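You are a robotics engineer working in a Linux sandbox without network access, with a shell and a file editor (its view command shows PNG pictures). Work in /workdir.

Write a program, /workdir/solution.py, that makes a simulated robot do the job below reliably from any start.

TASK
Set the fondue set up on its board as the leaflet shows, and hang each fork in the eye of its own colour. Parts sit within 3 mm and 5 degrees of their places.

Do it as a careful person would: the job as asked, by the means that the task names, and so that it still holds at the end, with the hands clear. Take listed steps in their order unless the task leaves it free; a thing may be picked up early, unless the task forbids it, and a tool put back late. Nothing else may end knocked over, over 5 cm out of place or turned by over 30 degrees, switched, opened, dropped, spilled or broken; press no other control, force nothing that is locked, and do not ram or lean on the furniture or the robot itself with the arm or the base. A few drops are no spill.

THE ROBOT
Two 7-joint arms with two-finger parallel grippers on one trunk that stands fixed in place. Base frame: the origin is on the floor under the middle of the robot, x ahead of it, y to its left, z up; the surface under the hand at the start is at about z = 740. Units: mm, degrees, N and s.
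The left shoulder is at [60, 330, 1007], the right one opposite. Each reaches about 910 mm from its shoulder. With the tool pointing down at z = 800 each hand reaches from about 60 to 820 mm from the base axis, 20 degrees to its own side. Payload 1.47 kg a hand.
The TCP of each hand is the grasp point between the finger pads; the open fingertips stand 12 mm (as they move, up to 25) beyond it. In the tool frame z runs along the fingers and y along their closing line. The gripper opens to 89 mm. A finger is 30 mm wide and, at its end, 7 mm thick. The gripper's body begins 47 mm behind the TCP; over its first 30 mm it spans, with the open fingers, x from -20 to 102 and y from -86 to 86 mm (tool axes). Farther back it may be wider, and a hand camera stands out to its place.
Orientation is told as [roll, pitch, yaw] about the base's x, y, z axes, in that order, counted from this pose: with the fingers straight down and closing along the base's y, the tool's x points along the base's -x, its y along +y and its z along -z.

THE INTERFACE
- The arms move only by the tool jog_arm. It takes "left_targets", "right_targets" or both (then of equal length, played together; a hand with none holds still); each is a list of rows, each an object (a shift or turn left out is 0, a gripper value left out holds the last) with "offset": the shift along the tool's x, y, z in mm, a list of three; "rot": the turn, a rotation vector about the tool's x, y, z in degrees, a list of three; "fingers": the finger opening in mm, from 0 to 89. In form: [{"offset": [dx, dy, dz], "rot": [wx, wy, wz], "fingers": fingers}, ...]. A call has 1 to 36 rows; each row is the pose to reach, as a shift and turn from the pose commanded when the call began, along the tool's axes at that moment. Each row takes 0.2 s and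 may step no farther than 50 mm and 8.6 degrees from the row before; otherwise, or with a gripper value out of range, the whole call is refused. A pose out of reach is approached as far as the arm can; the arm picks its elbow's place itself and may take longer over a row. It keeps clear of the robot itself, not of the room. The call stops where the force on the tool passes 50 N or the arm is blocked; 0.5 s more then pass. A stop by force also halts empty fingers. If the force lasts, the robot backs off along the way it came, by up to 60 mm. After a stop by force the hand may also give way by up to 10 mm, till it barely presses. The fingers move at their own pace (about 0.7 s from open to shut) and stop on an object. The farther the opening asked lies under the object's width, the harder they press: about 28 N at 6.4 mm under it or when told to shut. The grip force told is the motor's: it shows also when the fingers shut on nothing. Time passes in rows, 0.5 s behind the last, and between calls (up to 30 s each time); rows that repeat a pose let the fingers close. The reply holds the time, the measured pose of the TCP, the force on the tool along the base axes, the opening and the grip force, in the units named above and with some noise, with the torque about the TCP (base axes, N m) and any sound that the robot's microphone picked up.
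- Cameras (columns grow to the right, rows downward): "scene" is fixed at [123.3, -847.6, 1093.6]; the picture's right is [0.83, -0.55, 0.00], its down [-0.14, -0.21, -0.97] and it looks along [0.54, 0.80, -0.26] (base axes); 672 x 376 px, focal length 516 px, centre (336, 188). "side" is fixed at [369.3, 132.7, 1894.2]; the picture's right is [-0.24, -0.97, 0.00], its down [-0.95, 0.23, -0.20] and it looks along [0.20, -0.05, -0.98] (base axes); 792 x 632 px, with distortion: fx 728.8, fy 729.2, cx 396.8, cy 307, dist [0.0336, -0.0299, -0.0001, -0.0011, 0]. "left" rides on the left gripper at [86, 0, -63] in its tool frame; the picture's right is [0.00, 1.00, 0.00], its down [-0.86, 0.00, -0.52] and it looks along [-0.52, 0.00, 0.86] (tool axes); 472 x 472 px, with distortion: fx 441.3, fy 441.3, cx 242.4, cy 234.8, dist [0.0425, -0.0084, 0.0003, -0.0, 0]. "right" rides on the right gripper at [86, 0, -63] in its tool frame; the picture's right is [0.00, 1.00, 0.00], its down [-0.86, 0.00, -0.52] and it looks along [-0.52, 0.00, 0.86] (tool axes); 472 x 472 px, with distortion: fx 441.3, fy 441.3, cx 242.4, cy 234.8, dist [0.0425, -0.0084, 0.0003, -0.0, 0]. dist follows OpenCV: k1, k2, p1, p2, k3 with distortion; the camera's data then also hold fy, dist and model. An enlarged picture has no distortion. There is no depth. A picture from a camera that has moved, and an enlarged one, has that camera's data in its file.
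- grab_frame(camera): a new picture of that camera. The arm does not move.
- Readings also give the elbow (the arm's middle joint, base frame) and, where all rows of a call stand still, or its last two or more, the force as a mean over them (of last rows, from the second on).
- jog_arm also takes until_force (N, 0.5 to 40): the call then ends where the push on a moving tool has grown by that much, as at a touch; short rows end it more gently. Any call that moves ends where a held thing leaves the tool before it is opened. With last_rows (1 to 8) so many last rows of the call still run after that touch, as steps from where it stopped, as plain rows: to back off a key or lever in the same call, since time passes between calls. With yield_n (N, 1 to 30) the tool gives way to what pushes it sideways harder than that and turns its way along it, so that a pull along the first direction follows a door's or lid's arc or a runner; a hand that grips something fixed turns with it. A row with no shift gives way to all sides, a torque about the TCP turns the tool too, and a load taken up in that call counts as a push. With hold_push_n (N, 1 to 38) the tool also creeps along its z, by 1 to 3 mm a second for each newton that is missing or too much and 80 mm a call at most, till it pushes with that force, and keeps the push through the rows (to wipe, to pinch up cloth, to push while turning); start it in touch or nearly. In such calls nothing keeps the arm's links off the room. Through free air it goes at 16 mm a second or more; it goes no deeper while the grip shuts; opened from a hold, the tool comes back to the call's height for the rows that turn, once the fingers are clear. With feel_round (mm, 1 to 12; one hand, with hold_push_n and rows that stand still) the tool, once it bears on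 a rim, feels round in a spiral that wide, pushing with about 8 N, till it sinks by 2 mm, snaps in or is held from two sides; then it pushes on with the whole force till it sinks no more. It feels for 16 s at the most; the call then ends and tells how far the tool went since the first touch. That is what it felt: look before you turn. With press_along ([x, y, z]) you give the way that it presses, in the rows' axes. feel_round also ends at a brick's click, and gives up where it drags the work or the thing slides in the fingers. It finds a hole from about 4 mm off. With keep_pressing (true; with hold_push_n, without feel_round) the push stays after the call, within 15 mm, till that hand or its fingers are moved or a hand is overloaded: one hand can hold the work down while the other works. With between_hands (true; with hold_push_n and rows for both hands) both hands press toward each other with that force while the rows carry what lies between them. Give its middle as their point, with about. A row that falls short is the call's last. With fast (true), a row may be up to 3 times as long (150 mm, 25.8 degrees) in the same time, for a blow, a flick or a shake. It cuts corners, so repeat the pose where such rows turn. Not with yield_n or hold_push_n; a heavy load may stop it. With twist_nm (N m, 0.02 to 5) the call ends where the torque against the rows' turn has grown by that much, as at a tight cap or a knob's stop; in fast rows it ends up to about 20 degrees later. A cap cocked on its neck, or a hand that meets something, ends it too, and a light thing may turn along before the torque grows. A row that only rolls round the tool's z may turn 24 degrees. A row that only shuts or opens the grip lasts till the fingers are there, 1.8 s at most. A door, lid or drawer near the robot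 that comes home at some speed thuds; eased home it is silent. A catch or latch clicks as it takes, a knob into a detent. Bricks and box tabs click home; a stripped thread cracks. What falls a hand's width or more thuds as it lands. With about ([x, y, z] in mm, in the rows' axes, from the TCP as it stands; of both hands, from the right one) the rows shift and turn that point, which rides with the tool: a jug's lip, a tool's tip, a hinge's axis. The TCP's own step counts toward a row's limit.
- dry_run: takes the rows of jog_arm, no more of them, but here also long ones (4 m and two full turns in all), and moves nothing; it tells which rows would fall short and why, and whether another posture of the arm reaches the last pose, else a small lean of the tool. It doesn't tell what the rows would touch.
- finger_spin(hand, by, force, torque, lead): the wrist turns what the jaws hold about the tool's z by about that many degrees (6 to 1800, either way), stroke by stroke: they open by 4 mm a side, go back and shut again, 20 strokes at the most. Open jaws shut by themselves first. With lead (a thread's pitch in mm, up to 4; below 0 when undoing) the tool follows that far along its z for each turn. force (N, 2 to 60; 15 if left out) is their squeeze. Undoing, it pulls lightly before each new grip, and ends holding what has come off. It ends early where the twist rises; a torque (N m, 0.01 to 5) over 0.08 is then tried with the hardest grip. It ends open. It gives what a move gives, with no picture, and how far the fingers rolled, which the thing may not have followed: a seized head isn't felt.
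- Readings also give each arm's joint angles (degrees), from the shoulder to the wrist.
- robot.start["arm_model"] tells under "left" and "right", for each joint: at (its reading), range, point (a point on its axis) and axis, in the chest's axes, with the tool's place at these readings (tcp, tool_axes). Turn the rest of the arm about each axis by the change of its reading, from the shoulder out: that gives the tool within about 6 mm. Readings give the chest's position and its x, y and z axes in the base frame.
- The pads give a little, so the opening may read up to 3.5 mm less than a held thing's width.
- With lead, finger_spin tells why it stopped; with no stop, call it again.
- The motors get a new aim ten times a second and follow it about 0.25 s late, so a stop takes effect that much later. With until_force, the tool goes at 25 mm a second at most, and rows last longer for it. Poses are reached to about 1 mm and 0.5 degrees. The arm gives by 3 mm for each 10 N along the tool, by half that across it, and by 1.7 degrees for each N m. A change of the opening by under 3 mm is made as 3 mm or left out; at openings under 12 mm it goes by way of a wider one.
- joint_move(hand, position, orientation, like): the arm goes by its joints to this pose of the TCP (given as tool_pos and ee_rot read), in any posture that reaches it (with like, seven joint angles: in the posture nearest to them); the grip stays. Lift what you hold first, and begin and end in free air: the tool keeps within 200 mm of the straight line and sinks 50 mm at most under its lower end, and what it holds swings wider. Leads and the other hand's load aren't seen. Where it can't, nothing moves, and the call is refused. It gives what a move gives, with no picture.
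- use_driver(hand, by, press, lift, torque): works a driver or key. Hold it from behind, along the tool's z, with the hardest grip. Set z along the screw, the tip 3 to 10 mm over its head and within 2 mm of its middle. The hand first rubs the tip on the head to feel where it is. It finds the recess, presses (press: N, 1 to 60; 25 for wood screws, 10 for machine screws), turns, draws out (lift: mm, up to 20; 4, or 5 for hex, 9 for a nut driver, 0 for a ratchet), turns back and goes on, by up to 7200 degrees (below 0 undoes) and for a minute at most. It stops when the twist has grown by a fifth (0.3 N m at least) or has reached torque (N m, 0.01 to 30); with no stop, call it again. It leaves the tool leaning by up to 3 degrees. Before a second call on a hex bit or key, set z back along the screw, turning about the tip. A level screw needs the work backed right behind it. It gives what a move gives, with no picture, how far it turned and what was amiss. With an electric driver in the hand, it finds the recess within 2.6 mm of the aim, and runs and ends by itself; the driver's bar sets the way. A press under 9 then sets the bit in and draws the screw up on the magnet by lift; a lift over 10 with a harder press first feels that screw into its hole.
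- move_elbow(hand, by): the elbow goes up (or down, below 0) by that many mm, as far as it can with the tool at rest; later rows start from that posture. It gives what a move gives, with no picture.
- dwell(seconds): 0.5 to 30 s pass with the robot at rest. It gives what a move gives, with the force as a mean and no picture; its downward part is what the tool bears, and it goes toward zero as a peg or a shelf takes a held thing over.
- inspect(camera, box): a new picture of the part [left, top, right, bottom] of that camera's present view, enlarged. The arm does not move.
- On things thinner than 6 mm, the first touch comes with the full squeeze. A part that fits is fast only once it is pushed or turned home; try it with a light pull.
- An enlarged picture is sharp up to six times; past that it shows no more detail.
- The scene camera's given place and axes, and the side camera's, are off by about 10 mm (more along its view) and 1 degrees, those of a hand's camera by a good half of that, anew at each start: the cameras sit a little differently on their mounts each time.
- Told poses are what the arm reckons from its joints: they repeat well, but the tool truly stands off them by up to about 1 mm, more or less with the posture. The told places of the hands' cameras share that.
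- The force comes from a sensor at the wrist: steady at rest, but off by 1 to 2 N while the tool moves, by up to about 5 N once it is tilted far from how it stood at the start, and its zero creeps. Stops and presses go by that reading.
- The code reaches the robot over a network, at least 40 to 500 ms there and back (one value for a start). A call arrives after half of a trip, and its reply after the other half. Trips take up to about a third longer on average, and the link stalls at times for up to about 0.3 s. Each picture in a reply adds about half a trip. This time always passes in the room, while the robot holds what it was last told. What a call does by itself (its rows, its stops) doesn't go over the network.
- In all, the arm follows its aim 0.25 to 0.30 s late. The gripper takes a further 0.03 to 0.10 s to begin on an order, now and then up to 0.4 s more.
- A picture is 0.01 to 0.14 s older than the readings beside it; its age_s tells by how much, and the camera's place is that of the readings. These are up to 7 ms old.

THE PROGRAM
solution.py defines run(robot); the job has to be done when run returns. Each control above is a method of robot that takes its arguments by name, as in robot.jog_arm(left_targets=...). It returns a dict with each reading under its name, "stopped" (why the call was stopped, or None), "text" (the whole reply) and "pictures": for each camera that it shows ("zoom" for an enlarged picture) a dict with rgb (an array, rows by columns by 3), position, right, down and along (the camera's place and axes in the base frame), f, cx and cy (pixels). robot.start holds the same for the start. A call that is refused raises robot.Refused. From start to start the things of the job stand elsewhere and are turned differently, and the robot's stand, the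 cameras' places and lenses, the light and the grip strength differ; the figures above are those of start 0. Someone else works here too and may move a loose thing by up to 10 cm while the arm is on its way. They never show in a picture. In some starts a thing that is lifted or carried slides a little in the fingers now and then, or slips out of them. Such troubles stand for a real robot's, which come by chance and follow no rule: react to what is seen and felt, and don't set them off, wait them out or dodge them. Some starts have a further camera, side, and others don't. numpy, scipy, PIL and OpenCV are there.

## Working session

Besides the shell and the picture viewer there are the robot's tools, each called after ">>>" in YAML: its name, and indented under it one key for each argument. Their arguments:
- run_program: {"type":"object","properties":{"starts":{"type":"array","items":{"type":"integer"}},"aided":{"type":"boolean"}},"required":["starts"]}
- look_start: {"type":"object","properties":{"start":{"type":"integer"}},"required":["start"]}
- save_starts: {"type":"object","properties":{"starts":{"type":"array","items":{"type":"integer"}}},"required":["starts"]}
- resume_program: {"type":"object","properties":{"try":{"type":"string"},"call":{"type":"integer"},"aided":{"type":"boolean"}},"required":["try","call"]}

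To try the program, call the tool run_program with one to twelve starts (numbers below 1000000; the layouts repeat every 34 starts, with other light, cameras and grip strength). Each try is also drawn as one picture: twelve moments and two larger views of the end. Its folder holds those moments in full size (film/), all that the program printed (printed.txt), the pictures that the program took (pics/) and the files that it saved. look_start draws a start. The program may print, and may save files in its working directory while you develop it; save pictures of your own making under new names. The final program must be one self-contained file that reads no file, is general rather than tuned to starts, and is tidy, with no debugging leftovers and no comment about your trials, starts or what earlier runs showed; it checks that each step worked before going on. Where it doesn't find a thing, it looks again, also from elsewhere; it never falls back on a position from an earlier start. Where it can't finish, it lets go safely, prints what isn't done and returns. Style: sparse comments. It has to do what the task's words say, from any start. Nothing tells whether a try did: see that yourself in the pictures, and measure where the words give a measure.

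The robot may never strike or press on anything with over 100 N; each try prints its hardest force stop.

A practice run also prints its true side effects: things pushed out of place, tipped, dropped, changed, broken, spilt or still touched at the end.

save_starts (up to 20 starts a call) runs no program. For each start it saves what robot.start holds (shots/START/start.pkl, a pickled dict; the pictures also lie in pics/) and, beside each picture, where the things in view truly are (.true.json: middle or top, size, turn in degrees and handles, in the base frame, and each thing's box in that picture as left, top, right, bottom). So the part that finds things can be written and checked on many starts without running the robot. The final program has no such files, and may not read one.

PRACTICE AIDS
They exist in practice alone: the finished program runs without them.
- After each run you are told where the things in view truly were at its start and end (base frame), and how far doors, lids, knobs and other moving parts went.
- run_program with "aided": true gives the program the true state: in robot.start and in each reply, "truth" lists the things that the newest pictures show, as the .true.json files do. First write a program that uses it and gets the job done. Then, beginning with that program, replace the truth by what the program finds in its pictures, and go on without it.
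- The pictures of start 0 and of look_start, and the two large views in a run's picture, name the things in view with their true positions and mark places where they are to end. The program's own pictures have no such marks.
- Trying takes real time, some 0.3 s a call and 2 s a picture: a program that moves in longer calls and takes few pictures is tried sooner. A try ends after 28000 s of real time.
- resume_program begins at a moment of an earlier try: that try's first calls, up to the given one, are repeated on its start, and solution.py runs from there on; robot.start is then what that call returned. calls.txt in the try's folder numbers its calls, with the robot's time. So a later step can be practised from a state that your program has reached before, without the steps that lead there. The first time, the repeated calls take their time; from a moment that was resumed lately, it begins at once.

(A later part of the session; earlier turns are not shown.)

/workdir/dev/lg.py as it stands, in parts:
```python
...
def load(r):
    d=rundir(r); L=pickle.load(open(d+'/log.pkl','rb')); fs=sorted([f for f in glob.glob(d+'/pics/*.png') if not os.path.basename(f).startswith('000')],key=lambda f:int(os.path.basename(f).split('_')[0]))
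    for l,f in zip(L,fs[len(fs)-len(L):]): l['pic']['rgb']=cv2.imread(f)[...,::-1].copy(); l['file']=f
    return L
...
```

>>> run_program:
  starts: [2,3,4,6,8,22]
  aided: true

```text
start 2: the program ran to its end; ended at 626 s after 326 calls; force stops 0; side effects: none; picture: runs/011_start2/film.png
truly, at the start (base frame, mm): fondue board middle [679.0, -60.0, 812.0], turned -87.0 degrees; stove leg middle [758.0, -285.0, 785.0], turned -94.0 degrees; stove leg middle [755.0, -325.0, 785.0], turned -94.0 degrees; stove leg middle [752.0, -365.0, 785.0], turned -94.0 degrees; burner bowl middle [400.0, -62.0, 753.0], turned 59.0 degrees; fuel tin middle [491.0, 8.0, 756.0], turned 99.0 degrees; burner cover middle [524.0, -126.0, 747.0], turned -2.0 degrees; burner snuffer middle [671.0, -505.0, 752.0], turned -142.0 degrees; stove ring middle [504.0, 207.0, 756.0], turned -54.0 degrees; fondue pot middle [688.0, 434.0, 775.0], turned 173.0 degrees; splash guard middle [683.0, 213.0, 753.0], turned -92.0 degrees; red fondue fork middle [523.0, -403.0, 761.0], turned -87.0 degrees; yellow fondue fork middle [518.0, -301.0, 761.0], turned -87.0 degrees; green fondue fork middle [526.0, -471.0, 761.0], turned -87.0 degrees; blue fondue fork middle [521.0, -369.0, 761.0], turned -87.0 degrees; white fondue fork middle [519.0, -335.0, 761.0], turned -87.0 degrees
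truly, at the end (base frame, mm): fondue board middle [679.0, -60.0, 812.0], turned -87.0 degrees; stove leg middle [738.0, 6.0, 800.0], turned -72.0 degrees; stove leg middle [642.0, 54.0, 800.0], turned -53.0 degrees; stove leg middle [648.0, -53.0, 800.0], turned -66.0 degrees; burner bowl middle [676.0, 2.0, 773.0], turned 80.0 degrees; fuel tin middle [676.0, 2.0, 780.0], turned 107.0 degrees; burner cover middle [675.0, 3.0, 793.0], turned 14.0 degrees; burner snuffer middle [673.0, 3.0, 806.0], turned -106.0 degrees; stove ring middle [686.0, 3.0, 834.0], turned -87.0 degrees; fondue pot middle [647.0, 4.0, 864.0], turned -92.0 degrees; splash guard middle [677.0, 2.0, 901.0], turned -110.0 degrees; red fondue fork middle [687.0, -195.0, 862.0], turned 121.0 degrees; yellow fondue fork middle [518.0, -301.0, 761.0], turned -87.0 degrees; green fondue fork middle [715.0, -139.0, 862.0], turned 121.0 degrees; blue fondue fork middle [683.0, -123.0, 862.0], turned 120.0 degrees; white fondue fork middle [653.0, -143.0, 862.0], turned 121.0 degrees

start 3: the program ran to its end; ended at 714 s after 356 calls; force stops 0; side effects: none; picture: runs/011_start3/film.png
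truly, at the start (base frame, mm): fondue board middle [660.0, -50.0, 812.0], turned -90.0 degrees; stove leg middle [722.0, -305.0, 785.0], turned -96.0 degrees; stove leg middle [717.0, -345.0, 785.0], turned -96.0 degrees; stove leg middle [713.0, -384.0, 785.0], turned -96.0 degrees; burner bowl middle [495.0, -41.0, 753.0], turned 170.0 degrees; fuel tin middle [455.0, -179.0, 756.0], turned -111.0 degrees; burner cover middle [495.0, 59.0, 747.0], turned -7.0 degrees; burner snuffer middle [749.0, -563.0, 752.0], turned 147.0 degrees; stove ring middle [484.0, 214.0, 756.0], turned -88.0 degrees; fondue pot middle [641.0, 409.0, 775.0], turned 96.0 degrees; splash guard middle [709.0, 235.0, 753.0], turned -86.0 degrees; red fondue fork middle [556.0, -360.0, 761.0], turned -102.0 degrees; yellow fondue fork middle [577.0, -260.0, 761.0], turned -102.0 degrees; green fondue fork middle [541.0, -426.0, 761.0], turned -102.0 degrees; blue fondue fork middle [563.0, -327.0, 761.0], turned -102.0 degrees; white fondue fork middle [570.0, -294.0, 761.0], turned -102.0 degrees
truly, at the end (base frame, mm): fondue board middle [728.0, -60.0, 812.0], turned -91.0 degrees; stove leg middle [707.0, 30.0, 773.0], turned 54.0 degrees; stove leg middle [580.0, -100.0, 746.0], turned 90.0 degrees; stove leg middle [590.0, -158.0, 746.0], turned -92.0 degrees; burner bowl middle [667.0, 11.0, 773.0], turned -178.0 degrees; fuel tin middle [666.0, 10.0, 780.0], turned -78.0 degrees; burner cover middle [665.0, 10.0, 793.0], turned -9.0 degrees; burner snuffer middle [665.0, 9.0, 806.0], turned -169.0 degrees; stove ring middle [471.0, 6.0, 744.0], turned -76.0 degrees; fondue pot middle [559.0, 107.0, 775.0], turned -69.0 degrees; splash guard middle [661.0, 10.0, 781.0],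 turned -109.0 degrees; red fondue fork middle [678.0, -235.0, 746.0], turned 159.0 degrees; yellow fondue fork middle [565.0, -123.0, 755.0], turned 63.0 degrees; green fondue fork middle [590.0, -48.0, 750.0], turned -147.0 degrees; blue fondue fork middle [685.0, -102.0, 765.0], turned -178.0 degrees; white fondue fork middle [667.0, -107.0, 767.0], turned 116.0 degrees

start 4: the program ran to its end; ended at 640 s after 359 calls; force stops 0; side effects: none; picture: runs/011_start4/film.png
truly, at the start (base frame, mm): fondue board middle [572.0, 97.0, 812.0], turned -91.0 degrees; stove leg middle [653.0, -138.0, 785.0], turned -77.0 degrees; stove leg middle [661.0, -177.0, 785.0], turned -77.0 degrees; stove leg middle [670.0, -216.0, 785.0], turned -77.0 degrees; burner bowl middle [387.0, 148.0, 753.0], turned -118.0 degrees; fuel tin middle [375.0, 1.0, 756.0], turned 94.0 degrees; burner cover middle [333.0, -143.0, 747.0], turned 39.0 degrees; burner snuffer middle [457.0, -409.0, 752.0], turned 133.0 degrees; stove ring middle [367.0, 350.0, 756.0], turned -91.0 degrees; fondue pot middle [501.0, 582.0, 775.0], turned 126.0 degrees; splash guard middle [577.0, 375.0, 753.0], turned -95.0 degrees; red fondue fork middle [509.0, -221.0, 761.0], turned -84.0 degrees; yellow fondue fork middle [499.0, -119.0, 761.0], turned -84.0 degrees; green fondue fork middle [516.0, -288.0, 761.0], turned -84.0 degrees; blue fondue fork middle [506.0, -187.0, 761.0], turned -84.0 degrees; white fondue fork middle [502.0, -153.0, 761.0], turned -84.0 degrees
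truly, at the end (base frame, mm): fondue board middle [572.0, 97.0, 812.0], turned -91.0 degrees; stove leg middle [635.0, 158.0, 800.0], turned -56.0 degrees; stove leg middle [543.0, 213.0, 800.0], turned -80.0 degrees; stove leg middle [541.0, 106.0, 800.0], turned -37.0 degrees; burner bowl middle [573.0, 159.0, 773.0], turned -107.0 degrees; fuel tin middle [574.0, 159.0, 780.0], turned 121.0 degrees; burner cover middle [574.0, 160.0, 793.0], turned 81.0 degrees; burner snuffer middle [574.0, 161.0, 806.0], turned -172.0 degrees; stove ring middle [583.0, 159.0, 834.0], turned -91.0 degrees; fondue pot middle [543.0, 161.0, 864.0], turned -91.0 degrees; splash guard middle [574.0, 158.0, 901.0], turned -118.0 degrees; red fondue fork middle [569.0, -38.0, 862.0], turned 135.0 degrees; yellow fondue fork middle [601.0, -20.0, 862.0], turned 136.0 degrees; green fondue fork middle [601.0, 15.0, 862.0], turned 135.0 degrees; blue fondue fork middle [570.0, 34.0, 862.0], turned 106.0 degrees; white fondue fork middle [539.0, 15.0, 862.0], turned 151.0 degrees

start 6: the program ran to its end; ended at 740 s after 359 calls; force stops 0; side effects: none; picture: runs/011_start6/film.png
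truly, at the start (base frame, mm): fondue board middle [677.0, 96.0, 812.0], turned -91.0 degrees; stove leg middle [742.0, -132.0, 785.0], turned -113.0 degrees; stove leg middle [726.0, -169.0, 785.0], turned -113.0 degrees; stove leg middle [710.0, -205.0, 785.0], turned -113.0 degrees; burner bowl middle [523.0, 19.0, 753.0], turned 76.0 degrees; fuel tin middle [507.0, 105.0, 756.0], turned -151.0 degrees; burner cover middle [410.0, -15.0, 747.0], turned 71.0 degrees; burner snuffer middle [776.0, -358.0, 752.0], turned -4.0 degrees; stove ring middle [484.0, 340.0, 756.0], turned -87.0 degrees; fondue pot middle [494.0, 562.0, 775.0], turned 171.0 degrees; splash guard middle [722.0, 380.0, 753.0], turned -86.0 degrees; red fondue fork middle [549.0, -231.0, 761.0], turned -85.0 degrees; yellow fondue fork middle [540.0, -130.0, 761.0], turned -85.0 degrees; green fondue fork middle [554.0, -299.0, 761.0], turned -85.0 degrees; blue fondue fork middle [546.0, -197.0, 761.0], turned -85.0 degrees; white fondue fork middle [543.0, -163.0, 761.0], turned -85.0 degrees
truly, at the end (base frame, mm): fondue board middle [677.0, 96.0, 812.0], turned -91.0 degrees; stove leg middle [740.0, 158.0, 800.0], turned -153.0 degrees; stove leg middle [648.0, 213.0, 800.0], turned -114.0 degrees; stove leg middle [647.0, 105.0, 800.0], turned -118.0 degrees; burner bowl middle [678.0, 158.0, 773.0], turned 125.0 degrees; fuel tin middle [678.0, 157.0, 780.0], turned -140.0 degrees; burner cover middle [679.0, 158.0, 793.0], turned 100.0 degrees; burner snuffer middle [679.0, 158.0, 806.0], turned 37.0 degrees; stove ring middle [688.0, 159.0, 834.0], turned -90.0 degrees; fondue pot middle [650.0, 158.0, 864.0], turned -90.0 degrees; splash guard middle [678.0, 158.0, 901.0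], turned -106.0 degrees; red fondue fork middle [675.0, -40.0, 862.0], turned 135.0 degrees; yellow fondue fork middle [706.0, -22.0, 862.0], turned 135.0 degrees; green fondue fork middle [707.0, 15.0, 862.0], turned 136.0 degrees; blue fondue fork middle [676.0, 32.0, 862.0], turned 135.0 degrees; white fondue fork middle [644.0, 15.0, 862.0], turned 135.0 degrees

start 8: the program ran to its end; ended at 647 s after 352 calls; force stops 0; side effects: none; picture: runs/011_start8/film.png
truly, at the start (base frame, mm): fondue board middle [610.0, -100.0, 812.0], turned -90.0 degrees; stove leg middle [677.0, -316.0, 785.0], turned -88.0 degrees; stove leg middle [679.0, -356.0, 785.0], turned -88.0 degrees; stove leg middle [681.0, -396.0, 785.0], turned -88.0 degrees; burner bowl middle [434.0, -168.0, 753.0], turned -147.0 degrees; fuel tin middle [414.0, -256.0, 756.0], turned 55.0 degrees; burner cover middle [406.0, -53.0, 747.0], turned 62.0 degrees; burner snuffer middle [705.0, -504.0, 752.0], turned 46.0 degrees; stove ring middle [454.0, 153.0, 756.0], turned -108.0 degrees; fondue pot middle [678.0, 395.0, 775.0], turned 93.0 degrees; splash guard middle [640.0, 168.0, 753.0], turned -99.0 degrees; red fondue fork middle [518.0, -477.0, 761.0], turned -94.0 degrees; yellow fondue fork middle [525.0, -375.0, 761.0], turned -94.0 degrees; green fondue fork middle [513.0, -545.0, 761.0], turned -94.0 degrees; blue fondue fork middle [520.0, -443.0, 761.0], turned -94.0 degrees; white fondue fork middle [522.0, -409.0, 761.0], turned -94.0 degrees
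truly, at the end (base frame, mm): fondue board middle [610.0, -100.0, 812.0], turned -90.0 degrees; stove leg middle [672.0, -37.0, 800.0], turned -63.0 degrees; stove leg middle [579.0, 16.0, 800.0], turned -51.0 degrees; stove leg middle [580.0, -91.0, 800.0], turned -57.0 degrees; burner bowl middle [611.0, -39.0, 773.0], turned -128.0 degrees; fuel tin middle [611.0, -38.0, 780.0], turned 79.0 degrees; burner cover middle [611.0, -38.0, 793.0], turned 76.0 degrees; burner snuffer middle [611.0, -38.0, 806.0], turned 89.0 degrees; stove ring middle [620.0, -37.0, 834.0], turned -90.0 degrees; fondue pot middle [582.0, -38.0, 865.0], turned -90.0 degrees; splash guard middle [611.0, -38.0, 902.0], turned -117.0 degrees; red fondue fork middle [611.0, -236.0, 862.0], turned 120.0 degrees; yellow fondue fork middle [642.0, -218.0, 862.0], turned 120.0 degrees; green fondue fork middle [642.0, -182.0, 862.0], turned 90.0 degrees; blue fondue fork middle [611.0, -164.0, 862.0], turned 121.0 degrees; white fondue fork middle [580.0, -182.0, 862.0], turned 120.0 degrees

start 22: the program ran to its end; ended at 655 s after 369 calls; force stops 0; side effects: none; picture: runs/011_start22/film.png
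truly, at the start (base frame, mm): fondue board middle [714.0, 43.0, 812.0], turned 93.0 degrees; stove leg middle [766.0, -170.0, 785.0], turned -93.0 degrees; stove leg middle [764.0, -210.0, 785.0], turned -93.0 degrees; stove leg middle [762.0, -249.0, 785.0], turned -93.0 degrees; burner bowl middle [476.0, 121.0, 753.0], turned 97.0 degrees; fuel tin middle [556.0, -61.0, 756.0], turned -39.0 degrees; burner cover middle [461.0, 4.0, 747.0], turned 139.0 degrees; burner snuffer middle [813.0, -418.0, 752.0], turned 24.0 degrees; stove ring middle [516.0, 289.0, 756.0], turned -94.0 degrees; fondue pot middle [701.0, 523.0, 775.0], turned -159.0 degrees; splash guard middle [721.0, 291.0, 753.0], turned -85.0 degrees; red fondue fork middle [621.0, -310.0, 761.0], turned -88.0 degrees; yellow fondue fork middle [618.0, -208.0, 761.0], turned -88.0 degrees; green fondue fork middle [623.0, -378.0, 761.0], turned -88.0 degrees; blue fondue fork middle [620.0, -276.0, 761.0], turned -88.0 degrees; white fondue fork middle [619.0, -242.0, 761.0], turned -88.0 degrees
truly, at the end (base frame, mm): fondue board middle [714.0, 43.0, 812.0], turned 93.0 degrees; stove leg middle [746.0, 38.0, 800.0], turned -53.0 degrees; stove leg middle [751.0, -74.0, 800.0], turned -54.0 degrees; stove leg middle [655.0, -22.0, 800.0], turned -73.0 degrees; burner bowl middle [716.0, -20.0, 773.0], turned 97.0 degrees; fuel tin middle [714.0, -20.0, 780.0], turned -27.0 degrees; burner cover middle [713.0, -19.0, 793.0], turned 150.0 degrees; burner snuffer middle [712.0, -20.0, 806.0], turned 59.0 degrees; stove ring middle [510.0, 255.0, 750.0], turned -130.0 degrees; fondue pot middle [753.0, -12.0, 837.0], turned 101.0 degrees; splash guard middle [741.0, -20.0, 893.0], turned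 -102.0 degrees; red fondue fork middle [708.0, 179.0, 862.0], turned 120.0 degrees; yellow fondue fork middle [677.0, 160.0, 862.0], turned 120.0 degrees; green fondue fork middle [680.0, 123.0, 862.0], turned 105.0 degrees; blue fondue fork middle [711.0, 107.0, 862.0], turned 106.0 degrees; white fondue fork middle [741.0, 127.0, 862.0], turned 135.0 degrees
```

```bash
cd /workdir; ls runs; for s in 2 3 4 6 8 22; do echo "== $s"; grep -n -B1 -A2 -E "MOVED|SLID|SETBACK|stopped|sound|none" runs/011_start$s/out.txt | cut -c1-230 | head -40; done
```

```text
003_start30
004_start1
005_start1
006_start1
007_start1
008_start5
009_start30
010_start1
011_start2
011_start22
011_start3
011_start4
011_start6
011_start8
== 2
1:none left [ 643.24 -105.64 1010.17]
2:none left [ 719.09  -70.74 1031.56]
3:none right [ 713.    -36.2  1031.56]
4-bowl left az -45 tilt 12 spin 21 marg 30
5-  touch False gap 56.5 F [0.2 0.1 0.1] [ 0.1  0.  -1.1] exp [399.9 -61.5 808.1] ([400.0, -61.0, 821.0], 59.0, 0, [808.0, 834.0])
--
41-  hover exp [674.6   2.7 929.1] ([686.0, 3.0, 934.0], -87.0, 0, [929.0, 938.0])
42:  SLID
43-  down False [ 0.9 -0.4 -0.1] [0.1 0.  3.2]
44-  seat [675.8   1.9 830. ] ([686.0, 2.0, 834.0], -87.0, 0, [829.0, 838.0])
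--
47-  hover exp [674.8   1.9 931.1] ([641.0, 0.0, 965.0], -92.0, 3, [924.0, 1006.0])
48:  SLID
49-  down False [-0.4 -0.1 -4. ] [-0.4 -0.2 -4.1]
50-  seat [675.8   1.9 830. ] ([647.0, 4.0, 864.0], -92.0, 0, [829.0, 899.0])
--
61-  eye [ 714.4 -140.3  885. ] ([715.0, -139.0, 862.0], 121.0, 0, [770.0, 955.0])
62:  SETBACK yellow AttributeError("'NoneType' object has no attribute 'hand'") [(array([ 661.1, -171. , 1063.6]), 22.0)]
63-blue right az 30 11 30
64-  touch False [0.1 0.  0.1] 12.8
== 3
1:none left [ 623.45  -95.67 1010.17]
2:none left [ 700.09  -60.74 1031.56]
3:none right [ 694.    -26.2  1031.56]
4-bowl left az -45 tilt 0 spin 13 marg 30
5-  touch False gap 57.6 F [0.2 0.  0.3] [-0.2 -0.4 -0.6] exp [494.4 -41.  808.4] ([495.0, -41.0, 821.0], 170.0, 0, [808.0, 834.0])
--
57-  in True [  0.2   0.5 114.8]
58:  SETBACK green Setback('stuck') [(array([ 675.7, -140.5, 1061.7]), 12.8)]
59:   [sound] 248 ['heard: thud']
60-  now ([588.0, -50.0, 751.0], -149.0, 93, [740.0, 762.0])
61:  SETBACK green AttributeError("'NoneType' object has no attribute 'hand'") [(array([ 641.5, -140.3, 1049.5]), 88.4)]
62-yellow right az 0 14 30
63-  touch False [-0.1  0.1  0.3] 12.8
--
65-  in True [ -0.1  -0.1 115.4]
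66:  SETBACK yellow Setback('stuck') [(array([ 672.9, -168.1, 1064.3]), 12.8)]
67:   [sound] 271 ['heard: thud']
68-  now ([566.0, -121.0, 755.0], 65.0, 95, [737.0, 773.0])
69:  SETBACK yellow AttributeError("'NoneType' object has no attribute 'hand'") [(array([ 639.3, -168.2, 1049.5]), 88.8)]
70-blue right az 0 10 30
71-  touch False [-0.4  0.4 -0.2] 12.8
== 4
1:none right [ 606.    120.8  1031.56]
2-bowl left az -45 tilt 0 spin 11 marg 30
3-  touch False gap 56.4 F [ 0.3 -0.1  0.1] [-0.1  0.1 -0.9] exp [387.3 148.  807.8] ([387.0, 149.0, 821.0], -118.0, 0, [808.0, 834.0])
--
44-  hover exp [572.4 159.1 930.9] ([544.0, 159.0, 966.0], -91.0, 2, [930.0, 1003.0])
45:  SLID
46-  down False [ 0.9 -0.1 -0.7] [-0.2  0.6  2.7]
47-  seat [573.1 159.  830. ] ([543.0, 161.0, 864.0], -91.0, 0, [829.0, 899.0])
== 6
1:none right [ 640.19  111.67 1010.17]
2:none right [ 711.    119.8  1031.56]
3-bowl left az -75 tilt 0 spin 48 marg 30
4-  touch False gap 58.1 F [-0.5  0.8  2.9] [-0.2  0.4 -0.6] exp [522.6  20.  807.7] ([522.0, 20.0, 821.0], 76.0, 0, [808.0, 834.0])
--
40-  hover exp [677.9 157.4 930. ] ([686.0, 156.0, 934.0], -92.0, 0, [930.0, 938.0])
41:  SLID
42-  down False [ 1.2 -0.1  0.2] [-1.1  1.1  4.2]
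43-  seat [678.1 158.  830. ] ([689.0, 158.0, 834.0], -91.0, 0, [830.0, 838.0])
== 8
1:none left [ 573.45 -145.67 1010.17]
2:none left [ 650.09 -110.74 1031.56]
3-bowl left az -45 tilt 0 spin 19 marg 30
4-  touch False gap 56.7 F [ 0.   0.2 -0.2] [ 0.1  0.1 -0.9] exp [ 434.2 -168.4  807.8] ([434.0, -168.0, 821.0], -147.0, 0, [808.0, 834.0])
== 22
1:none left [ 754.09   32.26 1031.56]
2:none right [ 713.21   10.27 1010.17]
3:none right [ 676.67   88.64 1010.17]
4:none right [ 748.     66.8  1031.56]
5-bowl left az -30 tilt 12 spin -1 marg 30
6-  touch False gap 57.6 F [-1.   0.3 -0.1] [-0.6 -0.2 -1. ] exp [475.9 120.8 807.9] ([476.0, 120.0, 821.0], 97.0, 0, [808.0, 834.0])
--
40-ring left az 71 tilt 12 spin -53 marg 30
41:   [stopped] 177 stopped in row 4 (left hand): the held thing left the tool; the commanded pose is now the measured one
42:  SETBACK ring Setback('stopped in row 4 (left hand): the held thing left the tool; the commanded pose is now the measured one') [(array([462.1, 302.8, 840.8]), 0.0)]
43-  now ([513.0, 271.0, 756.0], -110.0, 0, [752.0, 760.0])
44-ring left az 55 tilt 12 spin -37 marg 30
45:   [stopped] 191 stopped in row 4 (left hand): the held thing left the tool; the commanded pose is now the measured one
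46:  SETBACK ring Setback('stopped in row 4 (left hand): the held thing left the tool; the commanded pose is now the measured one') [(array([465.5, 298.9, 845.2]), 0.0)]
47-  now ([510.0, 255.0, 750.0], -130.0, 8, [735.0, 766.0])
48-pot left az -9 tilt 10 spin -108 marg 30
--
50-  hover exp [718.7 -18.6 929.8] ([747.0, -19.0, 965.0], 92.0, 1, [928.0, 1002.0])
51:  SLID
52-  down False [ 0.4 -0.1 -4. ] [-0.3 -0.4 -5.1]
53-  seat [717.2 -18.9 830. ] ([751.0, -13.0, 836.0], 99.0, 35, [747.0, 925.0])
```

```bash
cd /workdir; sed -n 4,56p runs/011_start3/out.txt | cut -c1-170; for s in 2 3 4 6 8 22; do echo "== $s"; grep -A4 -E "^(ring|pot)" runs/011_start$s/out.txt | grep -E "^ring|^pot|touch|hover|down" | cut -c1-170; done
```

```text
bowl left az -45 tilt 0 spin 13 marg 30
  touch False gap 57.6 F [0.2 0.  0.3] [-0.2 -0.4 -0.6] exp [494.4 -41.  808.4] ([495.0, -41.0, 821.0], 170.0, 0, [808.0, 834.0])
  hover exp [659.3  12.3 860.2] ([660.0, 12.0, 873.0], -177.0, 0, [860.0, 887.0])
  down False [ 0.6 -0.3 -0.1] [-1.3  0.9  4.5]
  seat [660.  12. 760.] ([661.0, 11.0, 773.0], -177.0, 0, [760.0, 786.0])
tin left az -45 tilt 0 spin 24 marg 30
  touch False gap 46.8 F [-0.1  0.   0.4] [ 0.5 -0.1 -0.9] exp [ 454.8 -179.   808. ] ([455.0, -179.0, 824.0], -111.0, 0, [808.0, 840.0])
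  hover exp [660.2  11.9 864. ] ([660.0, 12.0, 880.0], -87.0, 0, [864.0, 896.0])
  down False [ 1.2 -0.3 -0.1] [-0.8 -0.3  5.2]
  seat [660.  12. 764.] ([661.0, 11.0, 780.0], -87.0, 0, [764.0, 796.0])
cover left az -30 tilt 0 spin 4 marg 30
  touch False gap 57.6 F [-0.1 -0.3  0.1] [ 0.1 -0.1 -0.1] exp [495.2  58.7 813.7] ([495.0, 59.0, 821.0], -8.0, 0, [814.0, 828.0])
  hover exp [659.9  12.4 885.3] ([660.0, 12.0, 893.0], -3.0, 0, [886.0, 900.0])
  down False [ 0.8  0.1 -0.1] [-0.7  0.5  5. ]
  seat [660.  12. 786.] ([660.0, 12.0, 793.0], -4.0, 0, [786.0, 800.0])
snuffer right az -15 tilt 12 spin 48 marg 30
  touch False gap 15.6 F [-0.8 -0.2  0.3] [-1.1 -0.1 -0.5] exp [ 749.5 -562.9  914.9] ([749.0, -563.0, 927.0], 147.0, 1, [915.0, 939.0])
  hover exp [660.2  12.8 914. ] ([661.0, 13.0, 926.0], -164.0, 1, [914.0, 938.0])
  down False [ 1.2  0.5 -0.3] [-2.2 -0.1  4.6]
  seat [660.  12. 794.] ([661.0, 12.0, 806.0], -164.0, 0, [794.0, 818.0])
leg0 right az -15 tilt 30 spin 25 marg 28
  touch False gap 12.0 F [-1.8  0.  -0.2] [-1.7  0.3 -1.1] exp [ 722.7 -305.1  915.5] ([722.0, -305.0, 955.0], -96.0, 0, [915.0, 995.0])
  hover exp [722.2  12.1 915.3] ([721.0, 12.0, 955.0], -71.0, 0, [915.0, 995.0])
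  down False [0.5 0.5 0.2] [-4.3  0.1  4.3]
  seat [722.  12. 760.] ([722.0, 12.0, 800.0], -71.0, 0, [760.0, 840.0])
leg1 right az -45 tilt 15 spin 36 marg 30
  touch False gap 12.0 F [-0.5 -0.1  0. ] [-0.5 -0.6 -0.6] exp [ 717.2 -345.1  914.8] ([717.0, -345.0, 955.0], -96.0, 0, [915.0, 995.0])
  hover exp [628.5  65.6 914.8] ([628.0, 65.0, 955.0], -60.0, 1, [915.0, 995.0])
  down False [-0.  -0.1 -3.8] [-1.   0.4 -0.6]
  seat [629.   65.7 760. ] ([629.0, 65.0, 780.0], -70.0, 0, [740.0, 820.0])
leg2 right az 0 tilt 0 spin 62 marg 30
  touch False gap 12.0 F [-0.5 -0.2 -0.1] [-0.3  0.  -0.9] exp [ 713.1 -383.9  914.8] ([713.0, -384.0, 955.0], -96.0, 0, [915.0, 995.0])
  hover exp [628.6 -41.4 914.7] ([629.0, -42.0, 955.0], -35.0, 0, [915.0, 995.0])
  down False [ 0.1  0.1 -3.6] [-0.4  0.1 -1. ]
  seat [629.  -41.7 760. ] ([629.0, -42.0, 780.0], -45.0, 0, [740.0, 820.0])
ring left az -13 tilt 0 spin -2 marg 30
  touch False gap 14.0 F [0.3 0.2 0.3] [ 0.3 -0.1 -2.5] exp [474.  213.5 870.2] ([483.0, 213.0, 874.0], -89.0, 0, [869.0, 878.0])
  hover exp [659.8  12.4 929.5] ([668.0, 12.0, 933.0], -91.0, 0, [929.0, 937.0])
  down False [ 1.  -0.5 -0.4] [0.4 0.5 3. ]
  seat [660.  12. 830.] ([471.0, 6.0, 744.0], -76.0, 180, [740.0, 748.0])
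pot left az 6 tilt 10 spin -186 marg 30
  touch False gap 8.0 F [ 1.1 -0.8  0.1] [ 0.4 -0.9 -4.8] exp [611.2 406.7 915.1] ([641.0, 409.0, 950.0], 97.0, 1, [914.0, 987.0])
  hover exp [659.8  12.1 930. ] ([629.0, 13.0, 966.0], -90.0, 2, [929.0, 1002.0])
  down False [-0.  -0.4 -3.9] [ 0.6 -0.4 -4.5]
  seat [660.  12. 830.] ([559.0, 107.0, 775.0], -69.0, 0, [740.0, 809.0])
guard left az -15 tilt 10 spin -20 marg 30
  touch False gap 77.6 F [ 0.6 -0.8  0. ] [ 0.8  0.  -1. ] exp [709.6 234.4 928.8] ([709.0, 234.0, 942.0], -86.0, 0, [929.0, 955.0])
  hover exp [660.8  11.5 988.6] ([661.0, 12.0, 1001.0], -105.0, 0, [988.0, 1015.0])
  down False [ 0.6 -0.1 -4.5] [ 0.5  0.1 -0.5]
  seat [660.  12. 889.] ([661.0, 10.0, 781.0], -110.0, 19, [739.0, 823.0])
green right az 30 9 30
  touch False [0.2 0.2 0.3] 12.8
  exp [ 587.7 -192.2 1012.6] ([588.0, -192.0, 1013.0], 120.0, 0, [920.0, 1105.0])
== 2
ring left az -39 tilt 0 spin -33 marg 30
  touch False gap 14.0 F [ 0.1 -0.4  0. ] [ 0.1  0.1 -2.4] exp [496.2 201.4 869.1] ([505.0, 208.0, 873.0], -54.0, 0, [869.0, 878.0])
  hover exp [674.6   2.7 929.1] ([686.0, 3.0, 934.0], -87.0, 0, [929.0, 938.0])
  down False [ 0.9 -0.4 -0.1] [0.1 0.  3.2]
pot left az -46 tilt 31 spin 100 marg 30
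  touch False gap 8.8 F [0.8 0.1 0. ] [ 0.4  0.1 -4.7] exp [684.5 404.5 915.1] ([688.0, 438.0, 950.0], 168.0, 4, [909.0, 991.0])
  hover exp [674.8   1.9 931.1] ([641.0, 0.0, 965.0], -92.0, 3, [924.0, 1006.0])
  down False [-0.4 -0.1 -4. ] [-0.4 -0.2 -4.1]
== 3
ring left az -13 tilt 0 spin -2 marg 30
  touch False gap 14.0 F [0.3 0.2 0.3] [ 0.3 -0.1 -2.5] exp [474.  213.5 870.2] ([483.0, 213.0, 874.0], -89.0, 0, [869.0, 878.0])
  hover exp [659.8  12.4 929.5] ([668.0, 12.0, 933.0], -91.0, 0, [929.0, 937.0])
  down False [ 1.  -0.5 -0.4] [0.4 0.5 3. ]
pot left az 6 tilt 10 spin -186 marg 30
  touch False gap 8.0 F [ 1.1 -0.8  0.1] [ 0.4 -0.9 -4.8] exp [611.2 406.7 915.1] ([641.0, 409.0, 950.0], 97.0, 1, [914.0, 987.0])
  hover exp [659.8  12.1 930. ] ([629.0, 13.0, 966.0], -90.0, 2, [929.0, 1002.0])
  down False [-0.  -0.4 -3.9] [ 0.6 -0.4 -4.5]
== 4
ring left az -16 tilt 0 spin 0 marg 30
  touch False gap 14.1 F [-0.1  0.3  0.3] [-0.2  0.2 -1.9] exp [357.1 350.4 869.8] ([367.0, 350.0, 874.0], -90.0, 0, [869.0, 878.0])
  hover exp [573.  158.4 930. ] ([582.0, 158.0, 934.0], -90.0, 0, [929.0, 938.0])
  down False [ 0.4 -0.  -0.2] [-0.4  0.2  4. ]
pot left az 36 tilt 10 spin -217 marg 30
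  touch False gap 8.1 F [-0.4  1.1  0.3] [-0.3  0.3 -4.2] exp [477.3 564.6 915.9] ([501.0, 583.0, 951.0], 127.0, 2, [915.0, 988.0])
  hover exp [572.4 159.1 930.9] ([544.0, 159.0, 966.0], -91.0, 2, [930.0, 1003.0])
  down False [ 0.9 -0.1 -0.7] [-0.2  0.6  2.7]
== 6
ring left az -12 tilt 0 spin -4 marg 30
  touch False gap 14.0 F [0.2 1.1 0.3] [-0.1  0.6 -2.2] exp [473.7 339.4 870. ] ([482.0, 339.0, 874.0], -88.0, 0, [870.0, 878.0])
  hover exp [677.9 157.4 930. ] ([686.0, 156.0, 934.0], -92.0, 0, [930.0, 938.0])
  down False [ 1.2 -0.1  0.2] [-1.1  1.1  4.2]
pot left az 66 tilt 10 spin 98 marg 30
  touch False gap 7.3 F [ 0.1  0.7 -0.1] [-0.1  0.6 -4.8] exp [488.5 532.6 915.7] ([492.0, 560.0, 951.0], 173.0, 2, [915.0, 988.0])
  hover exp [676.8 157.5 930.7] ([648.0, 158.0, 964.0], -92.0, 2, [926.0, 1002.0])
  down True [0.5 0.3 2.4] [ 0.3  1.6 -1.3]
== 8
ring left az -33 tilt 0 spin 18 marg 30
  touch False gap 14.0 F [-0.1  0.  -0.4] [-0.2  0.3 -2.9] exp [444.8 156.2 869.6] ([453.0, 153.0, 873.0], -109.0, 0, [869.0, 878.0])
  hover exp [609.3 -37.9 929.7] ([618.0, -39.0, 933.0], -91.0, 0, [929.0, 938.0])
  down False [ 1.  -0.6  0.4] [-0.7  1.2  3.4]
pot left az 3 tilt 10 spin -183 marg 30
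  touch False gap 8.1 F [-0.3  0.  -0.2] [-0.1  1.  -5. ] exp [648.7 394.5 917.2] ([678.0, 394.0, 952.0], 92.0, 2, [914.0, 989.0])
  hover exp [610.  -38.5 932.1] ([580.0, -38.0, 966.0], -90.0, 2, [929.0, 1004.0])
  down False [ 1.2 -0.5  0.6] [-0.7  1.   2. ]
== 22
ring left az 71 tilt 12 spin -53 marg 30
ring left az 55 tilt 12 spin -37 marg 30
pot left az -9 tilt 10 spin -108 marg 30
  touch False gap 7.1 F [-0.4 -0.8 -0.5] [-0.2 -1.1 -5.2] exp [712.1 495.3 914.9] ([703.0, 523.0, 951.0], -160.0, 1, [914.0, 988.0])
  hover exp [718.7 -18.6 929.8] ([747.0, -19.0, 965.0], 92.0, 1, [928.0, 1002.0])
  down False [ 0.4 -0.1 -4. ] [-0.3 -0.4 -5.1]
```

```bash
cd /workdir; python - <<'E'
import sys; sys.path.insert(0,'dev')
from lg import *
L=load('runs/011_start3')
for i,l in enumerate(L[12:48]):
    b=[(t['name'][-5:],t['centre'],t['yaw'],t['tilt']) for t in l['truth'] if t['name'] in('fondue board','burner bowl')]
    if 'leg' in l['tag'] or 'snuf' in l['tag']: print(i+12,l['tag'],l['read']['time_s'],b)
E
python dev/lg.py runs/011_start3 ":leg0,leg1" 4 1
```

```text
25 look snuffer 191.4 [('board', [728.0, -60.0, 812.0], -91.0, 0), (' bowl', [661.0, 11.0, 773.0], -177.0, 0)]
26 lift snuffer 201.3 [('board', [728.0, -60.0, 812.0], -91.0, 0), (' bowl', [661.0, 11.0, 773.0], -177.0, 0)]
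27 hover snuffer 210.3 [('board', [728.0, -60.0, 812.0], -91.0, 0), (' bowl', [661.0, 11.0, 773.0], -177.0, 0)]
28 after snuffer 221.4 [('board', [728.0, -60.0, 812.0], -91.0, 0), (' bowl', [661.0, 11.0, 773.0], -177.0, 0)]
29 look leg0 230.3 [('board', [728.0, -60.0, 812.0], -91.0, 0), (' bowl', [661.0, 11.0, 773.0], -177.0, 0)]
30 lift leg0 239.8 [('board', [728.0, -60.0, 812.0], -91.0, 0), (' bowl', [661.0, 11.0, 773.0], -177.0, 0)]
31 hover leg0 245.1 [('board', [728.0, -60.0, 812.0], -91.0, 0), (' bowl', [661.0, 11.0, 773.0], -177.0, 0)]
32 after leg0 258.1 [('board', [728.0, -60.0, 812.0], -91.0, 0), (' bowl', [661.0, 11.0, 773.0], -177.0, 0)]
33 look leg1 265.1 [('board', [728.0, -60.0, 812.0], -91.0, 0), (' bowl', [661.0, 11.0, 773.0], -177.0, 0)]
34 lift leg1 274.5 [('board', [728.0, -60.0, 812.0], -91.0, 0), (' bowl', [661.0, 11.0, 773.0], -177.0, 0)]
35 hover leg1 281.5 [('board', [728.0, -60.0, 812.0], -91.0, 0), (' bowl', [661.0, 11.0, 773.0], -177.0, 0)]
36 after leg1 294.2 [('board', [728.0, -60.0, 812.0], -91.0, 0), (' bowl', [661.0, 11.0, 773.0], -177.0, 0)]
37 look leg2 305.0 [('board', [728.0, -60.0, 812.0], -91.0, 0), (' bowl', [661.0, 11.0, 773.0], -177.0, 0)]
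38 lift leg2 314.3 [('board', [728.0, -60.0, 812.0], -91.0, 0), (' bowl', [661.0, 11.0, 773.0], -177.0, 0)]
39 hover leg2 320.0 [('board', [728.0, -60.0, 812.0], -91.0, 0), (' bowl', [661.0, 11.0, 773.0], -177.0, 0)]
40 after leg2 332.6 [('board', [728.0, -60.0, 812.0], -91.0, 0), (' bowl', [661.0, 11.0, 773.0], -177.0, 0)]
87
```

View /workdir/dev/m.png

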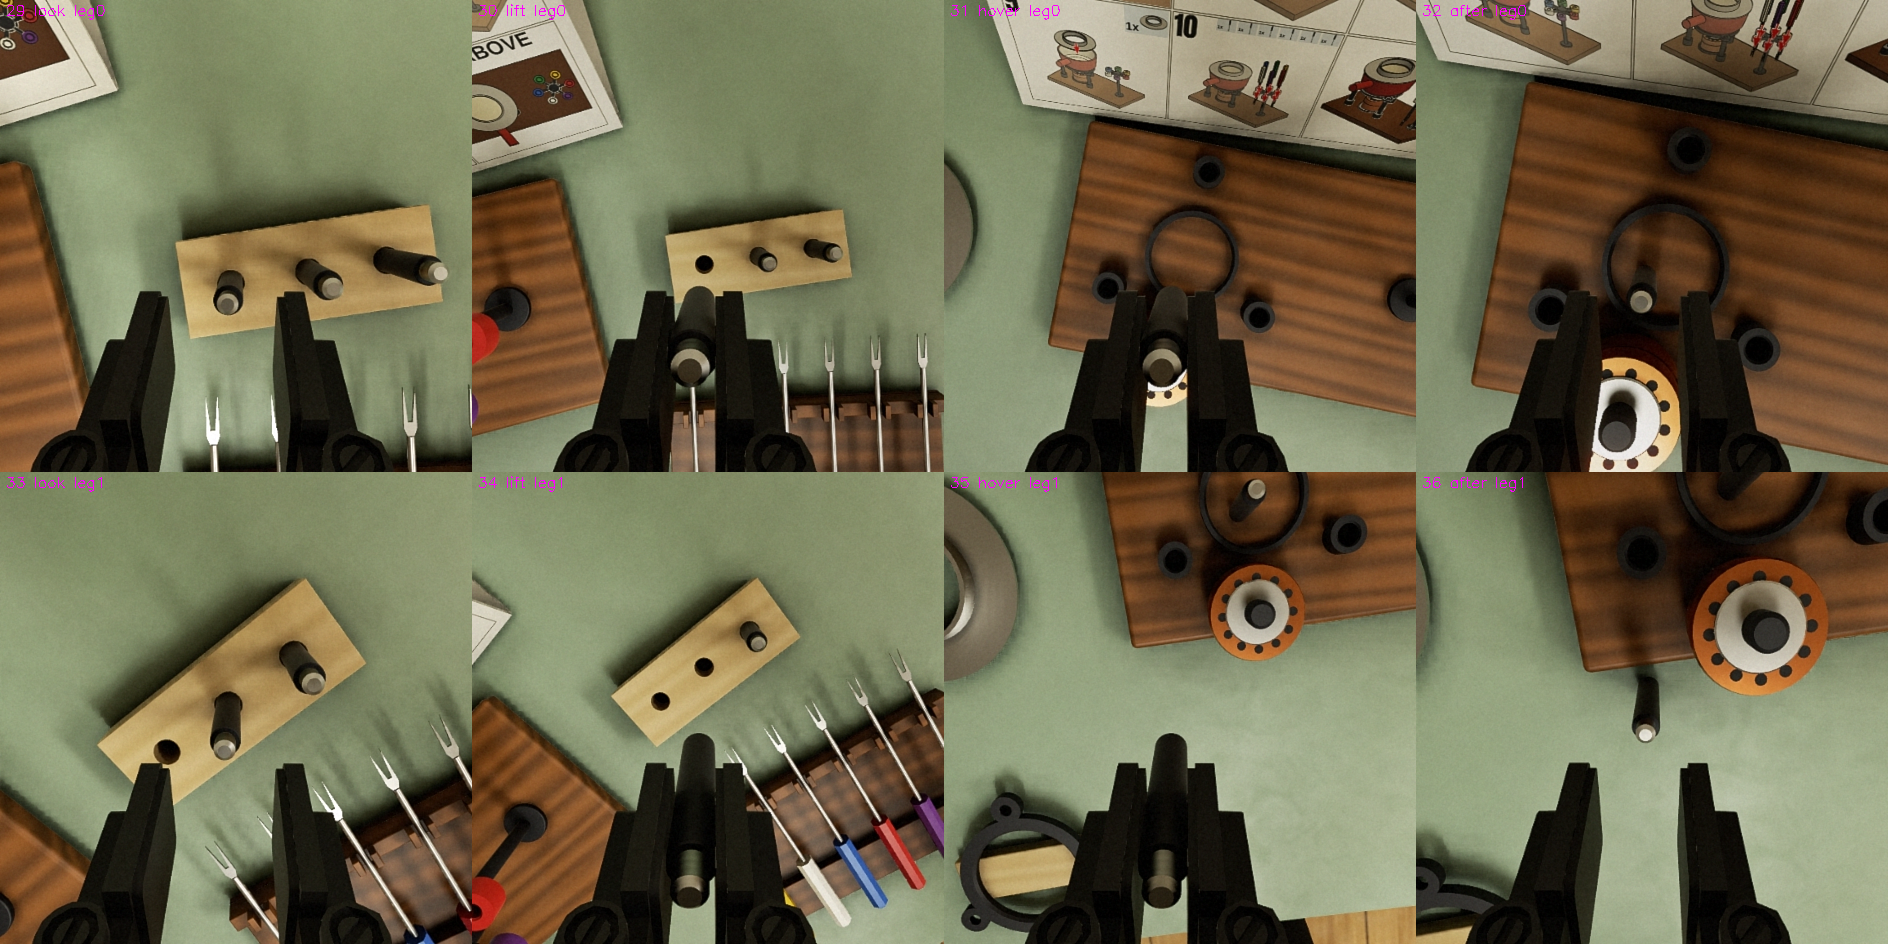

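```bash
cd /workdir; python - <<'E'
import sys; sys.path.insert(0,'dev')
from lg import *
for s in (2,3,4,6,8,22):
    L=load(f'runs/011_start{s}'); last={}
    for i,l in enumerate(L):
        for t in l['truth']:
            if t['name']=='stove leg': continue
            c=np.array(t['centre']); n=t['name']
            key={'fondue board':'xx','burner bowl':'bowl','fuel tin':'tin','burner cover':'cover','burner snuffer':'snuffer','stove ring':'ring','fondue pot':'pot','splash guard':'guard'}.get(n,n.split()[0])
            if n in last and np.linalg.norm(c-last[n][0])>3 and not any(key in x['tag'] and 'look' not in x['tag'] for x in L[:i+1]): print(s,n,last[n],'->',c,t['yaw'],i,l['tag'],l['read']['time_s'],l['read'][l['hand']+'_tool_pos'])
            last[n]=(c,t['yaw'],i,l['tag'],l['read']['time_s'])
E
python dev/lg.py runs/011_start22 ":ring" 6 .66; cp dev/m.png dev/m1.png; python dev/lg.py runs/011_start4 ":ring,pot,guard" 6 .66; python - <<'E'
import cv2,numpy as np
cv2.imwrite('/workdir/dev/m.png',np.vstack([cv2.imread('/workdir/dev/m1.png'),cv2.imread('/workdir/dev/m.png')]))
E
```

```text
3 fondue board (array([660., -50., 812.]), -90.0, 11, 'board', 69.0) -> [728. -60. 812.] -91.0 12 board 73.9 [548.1, -126.9, 962.5]
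84
85
```

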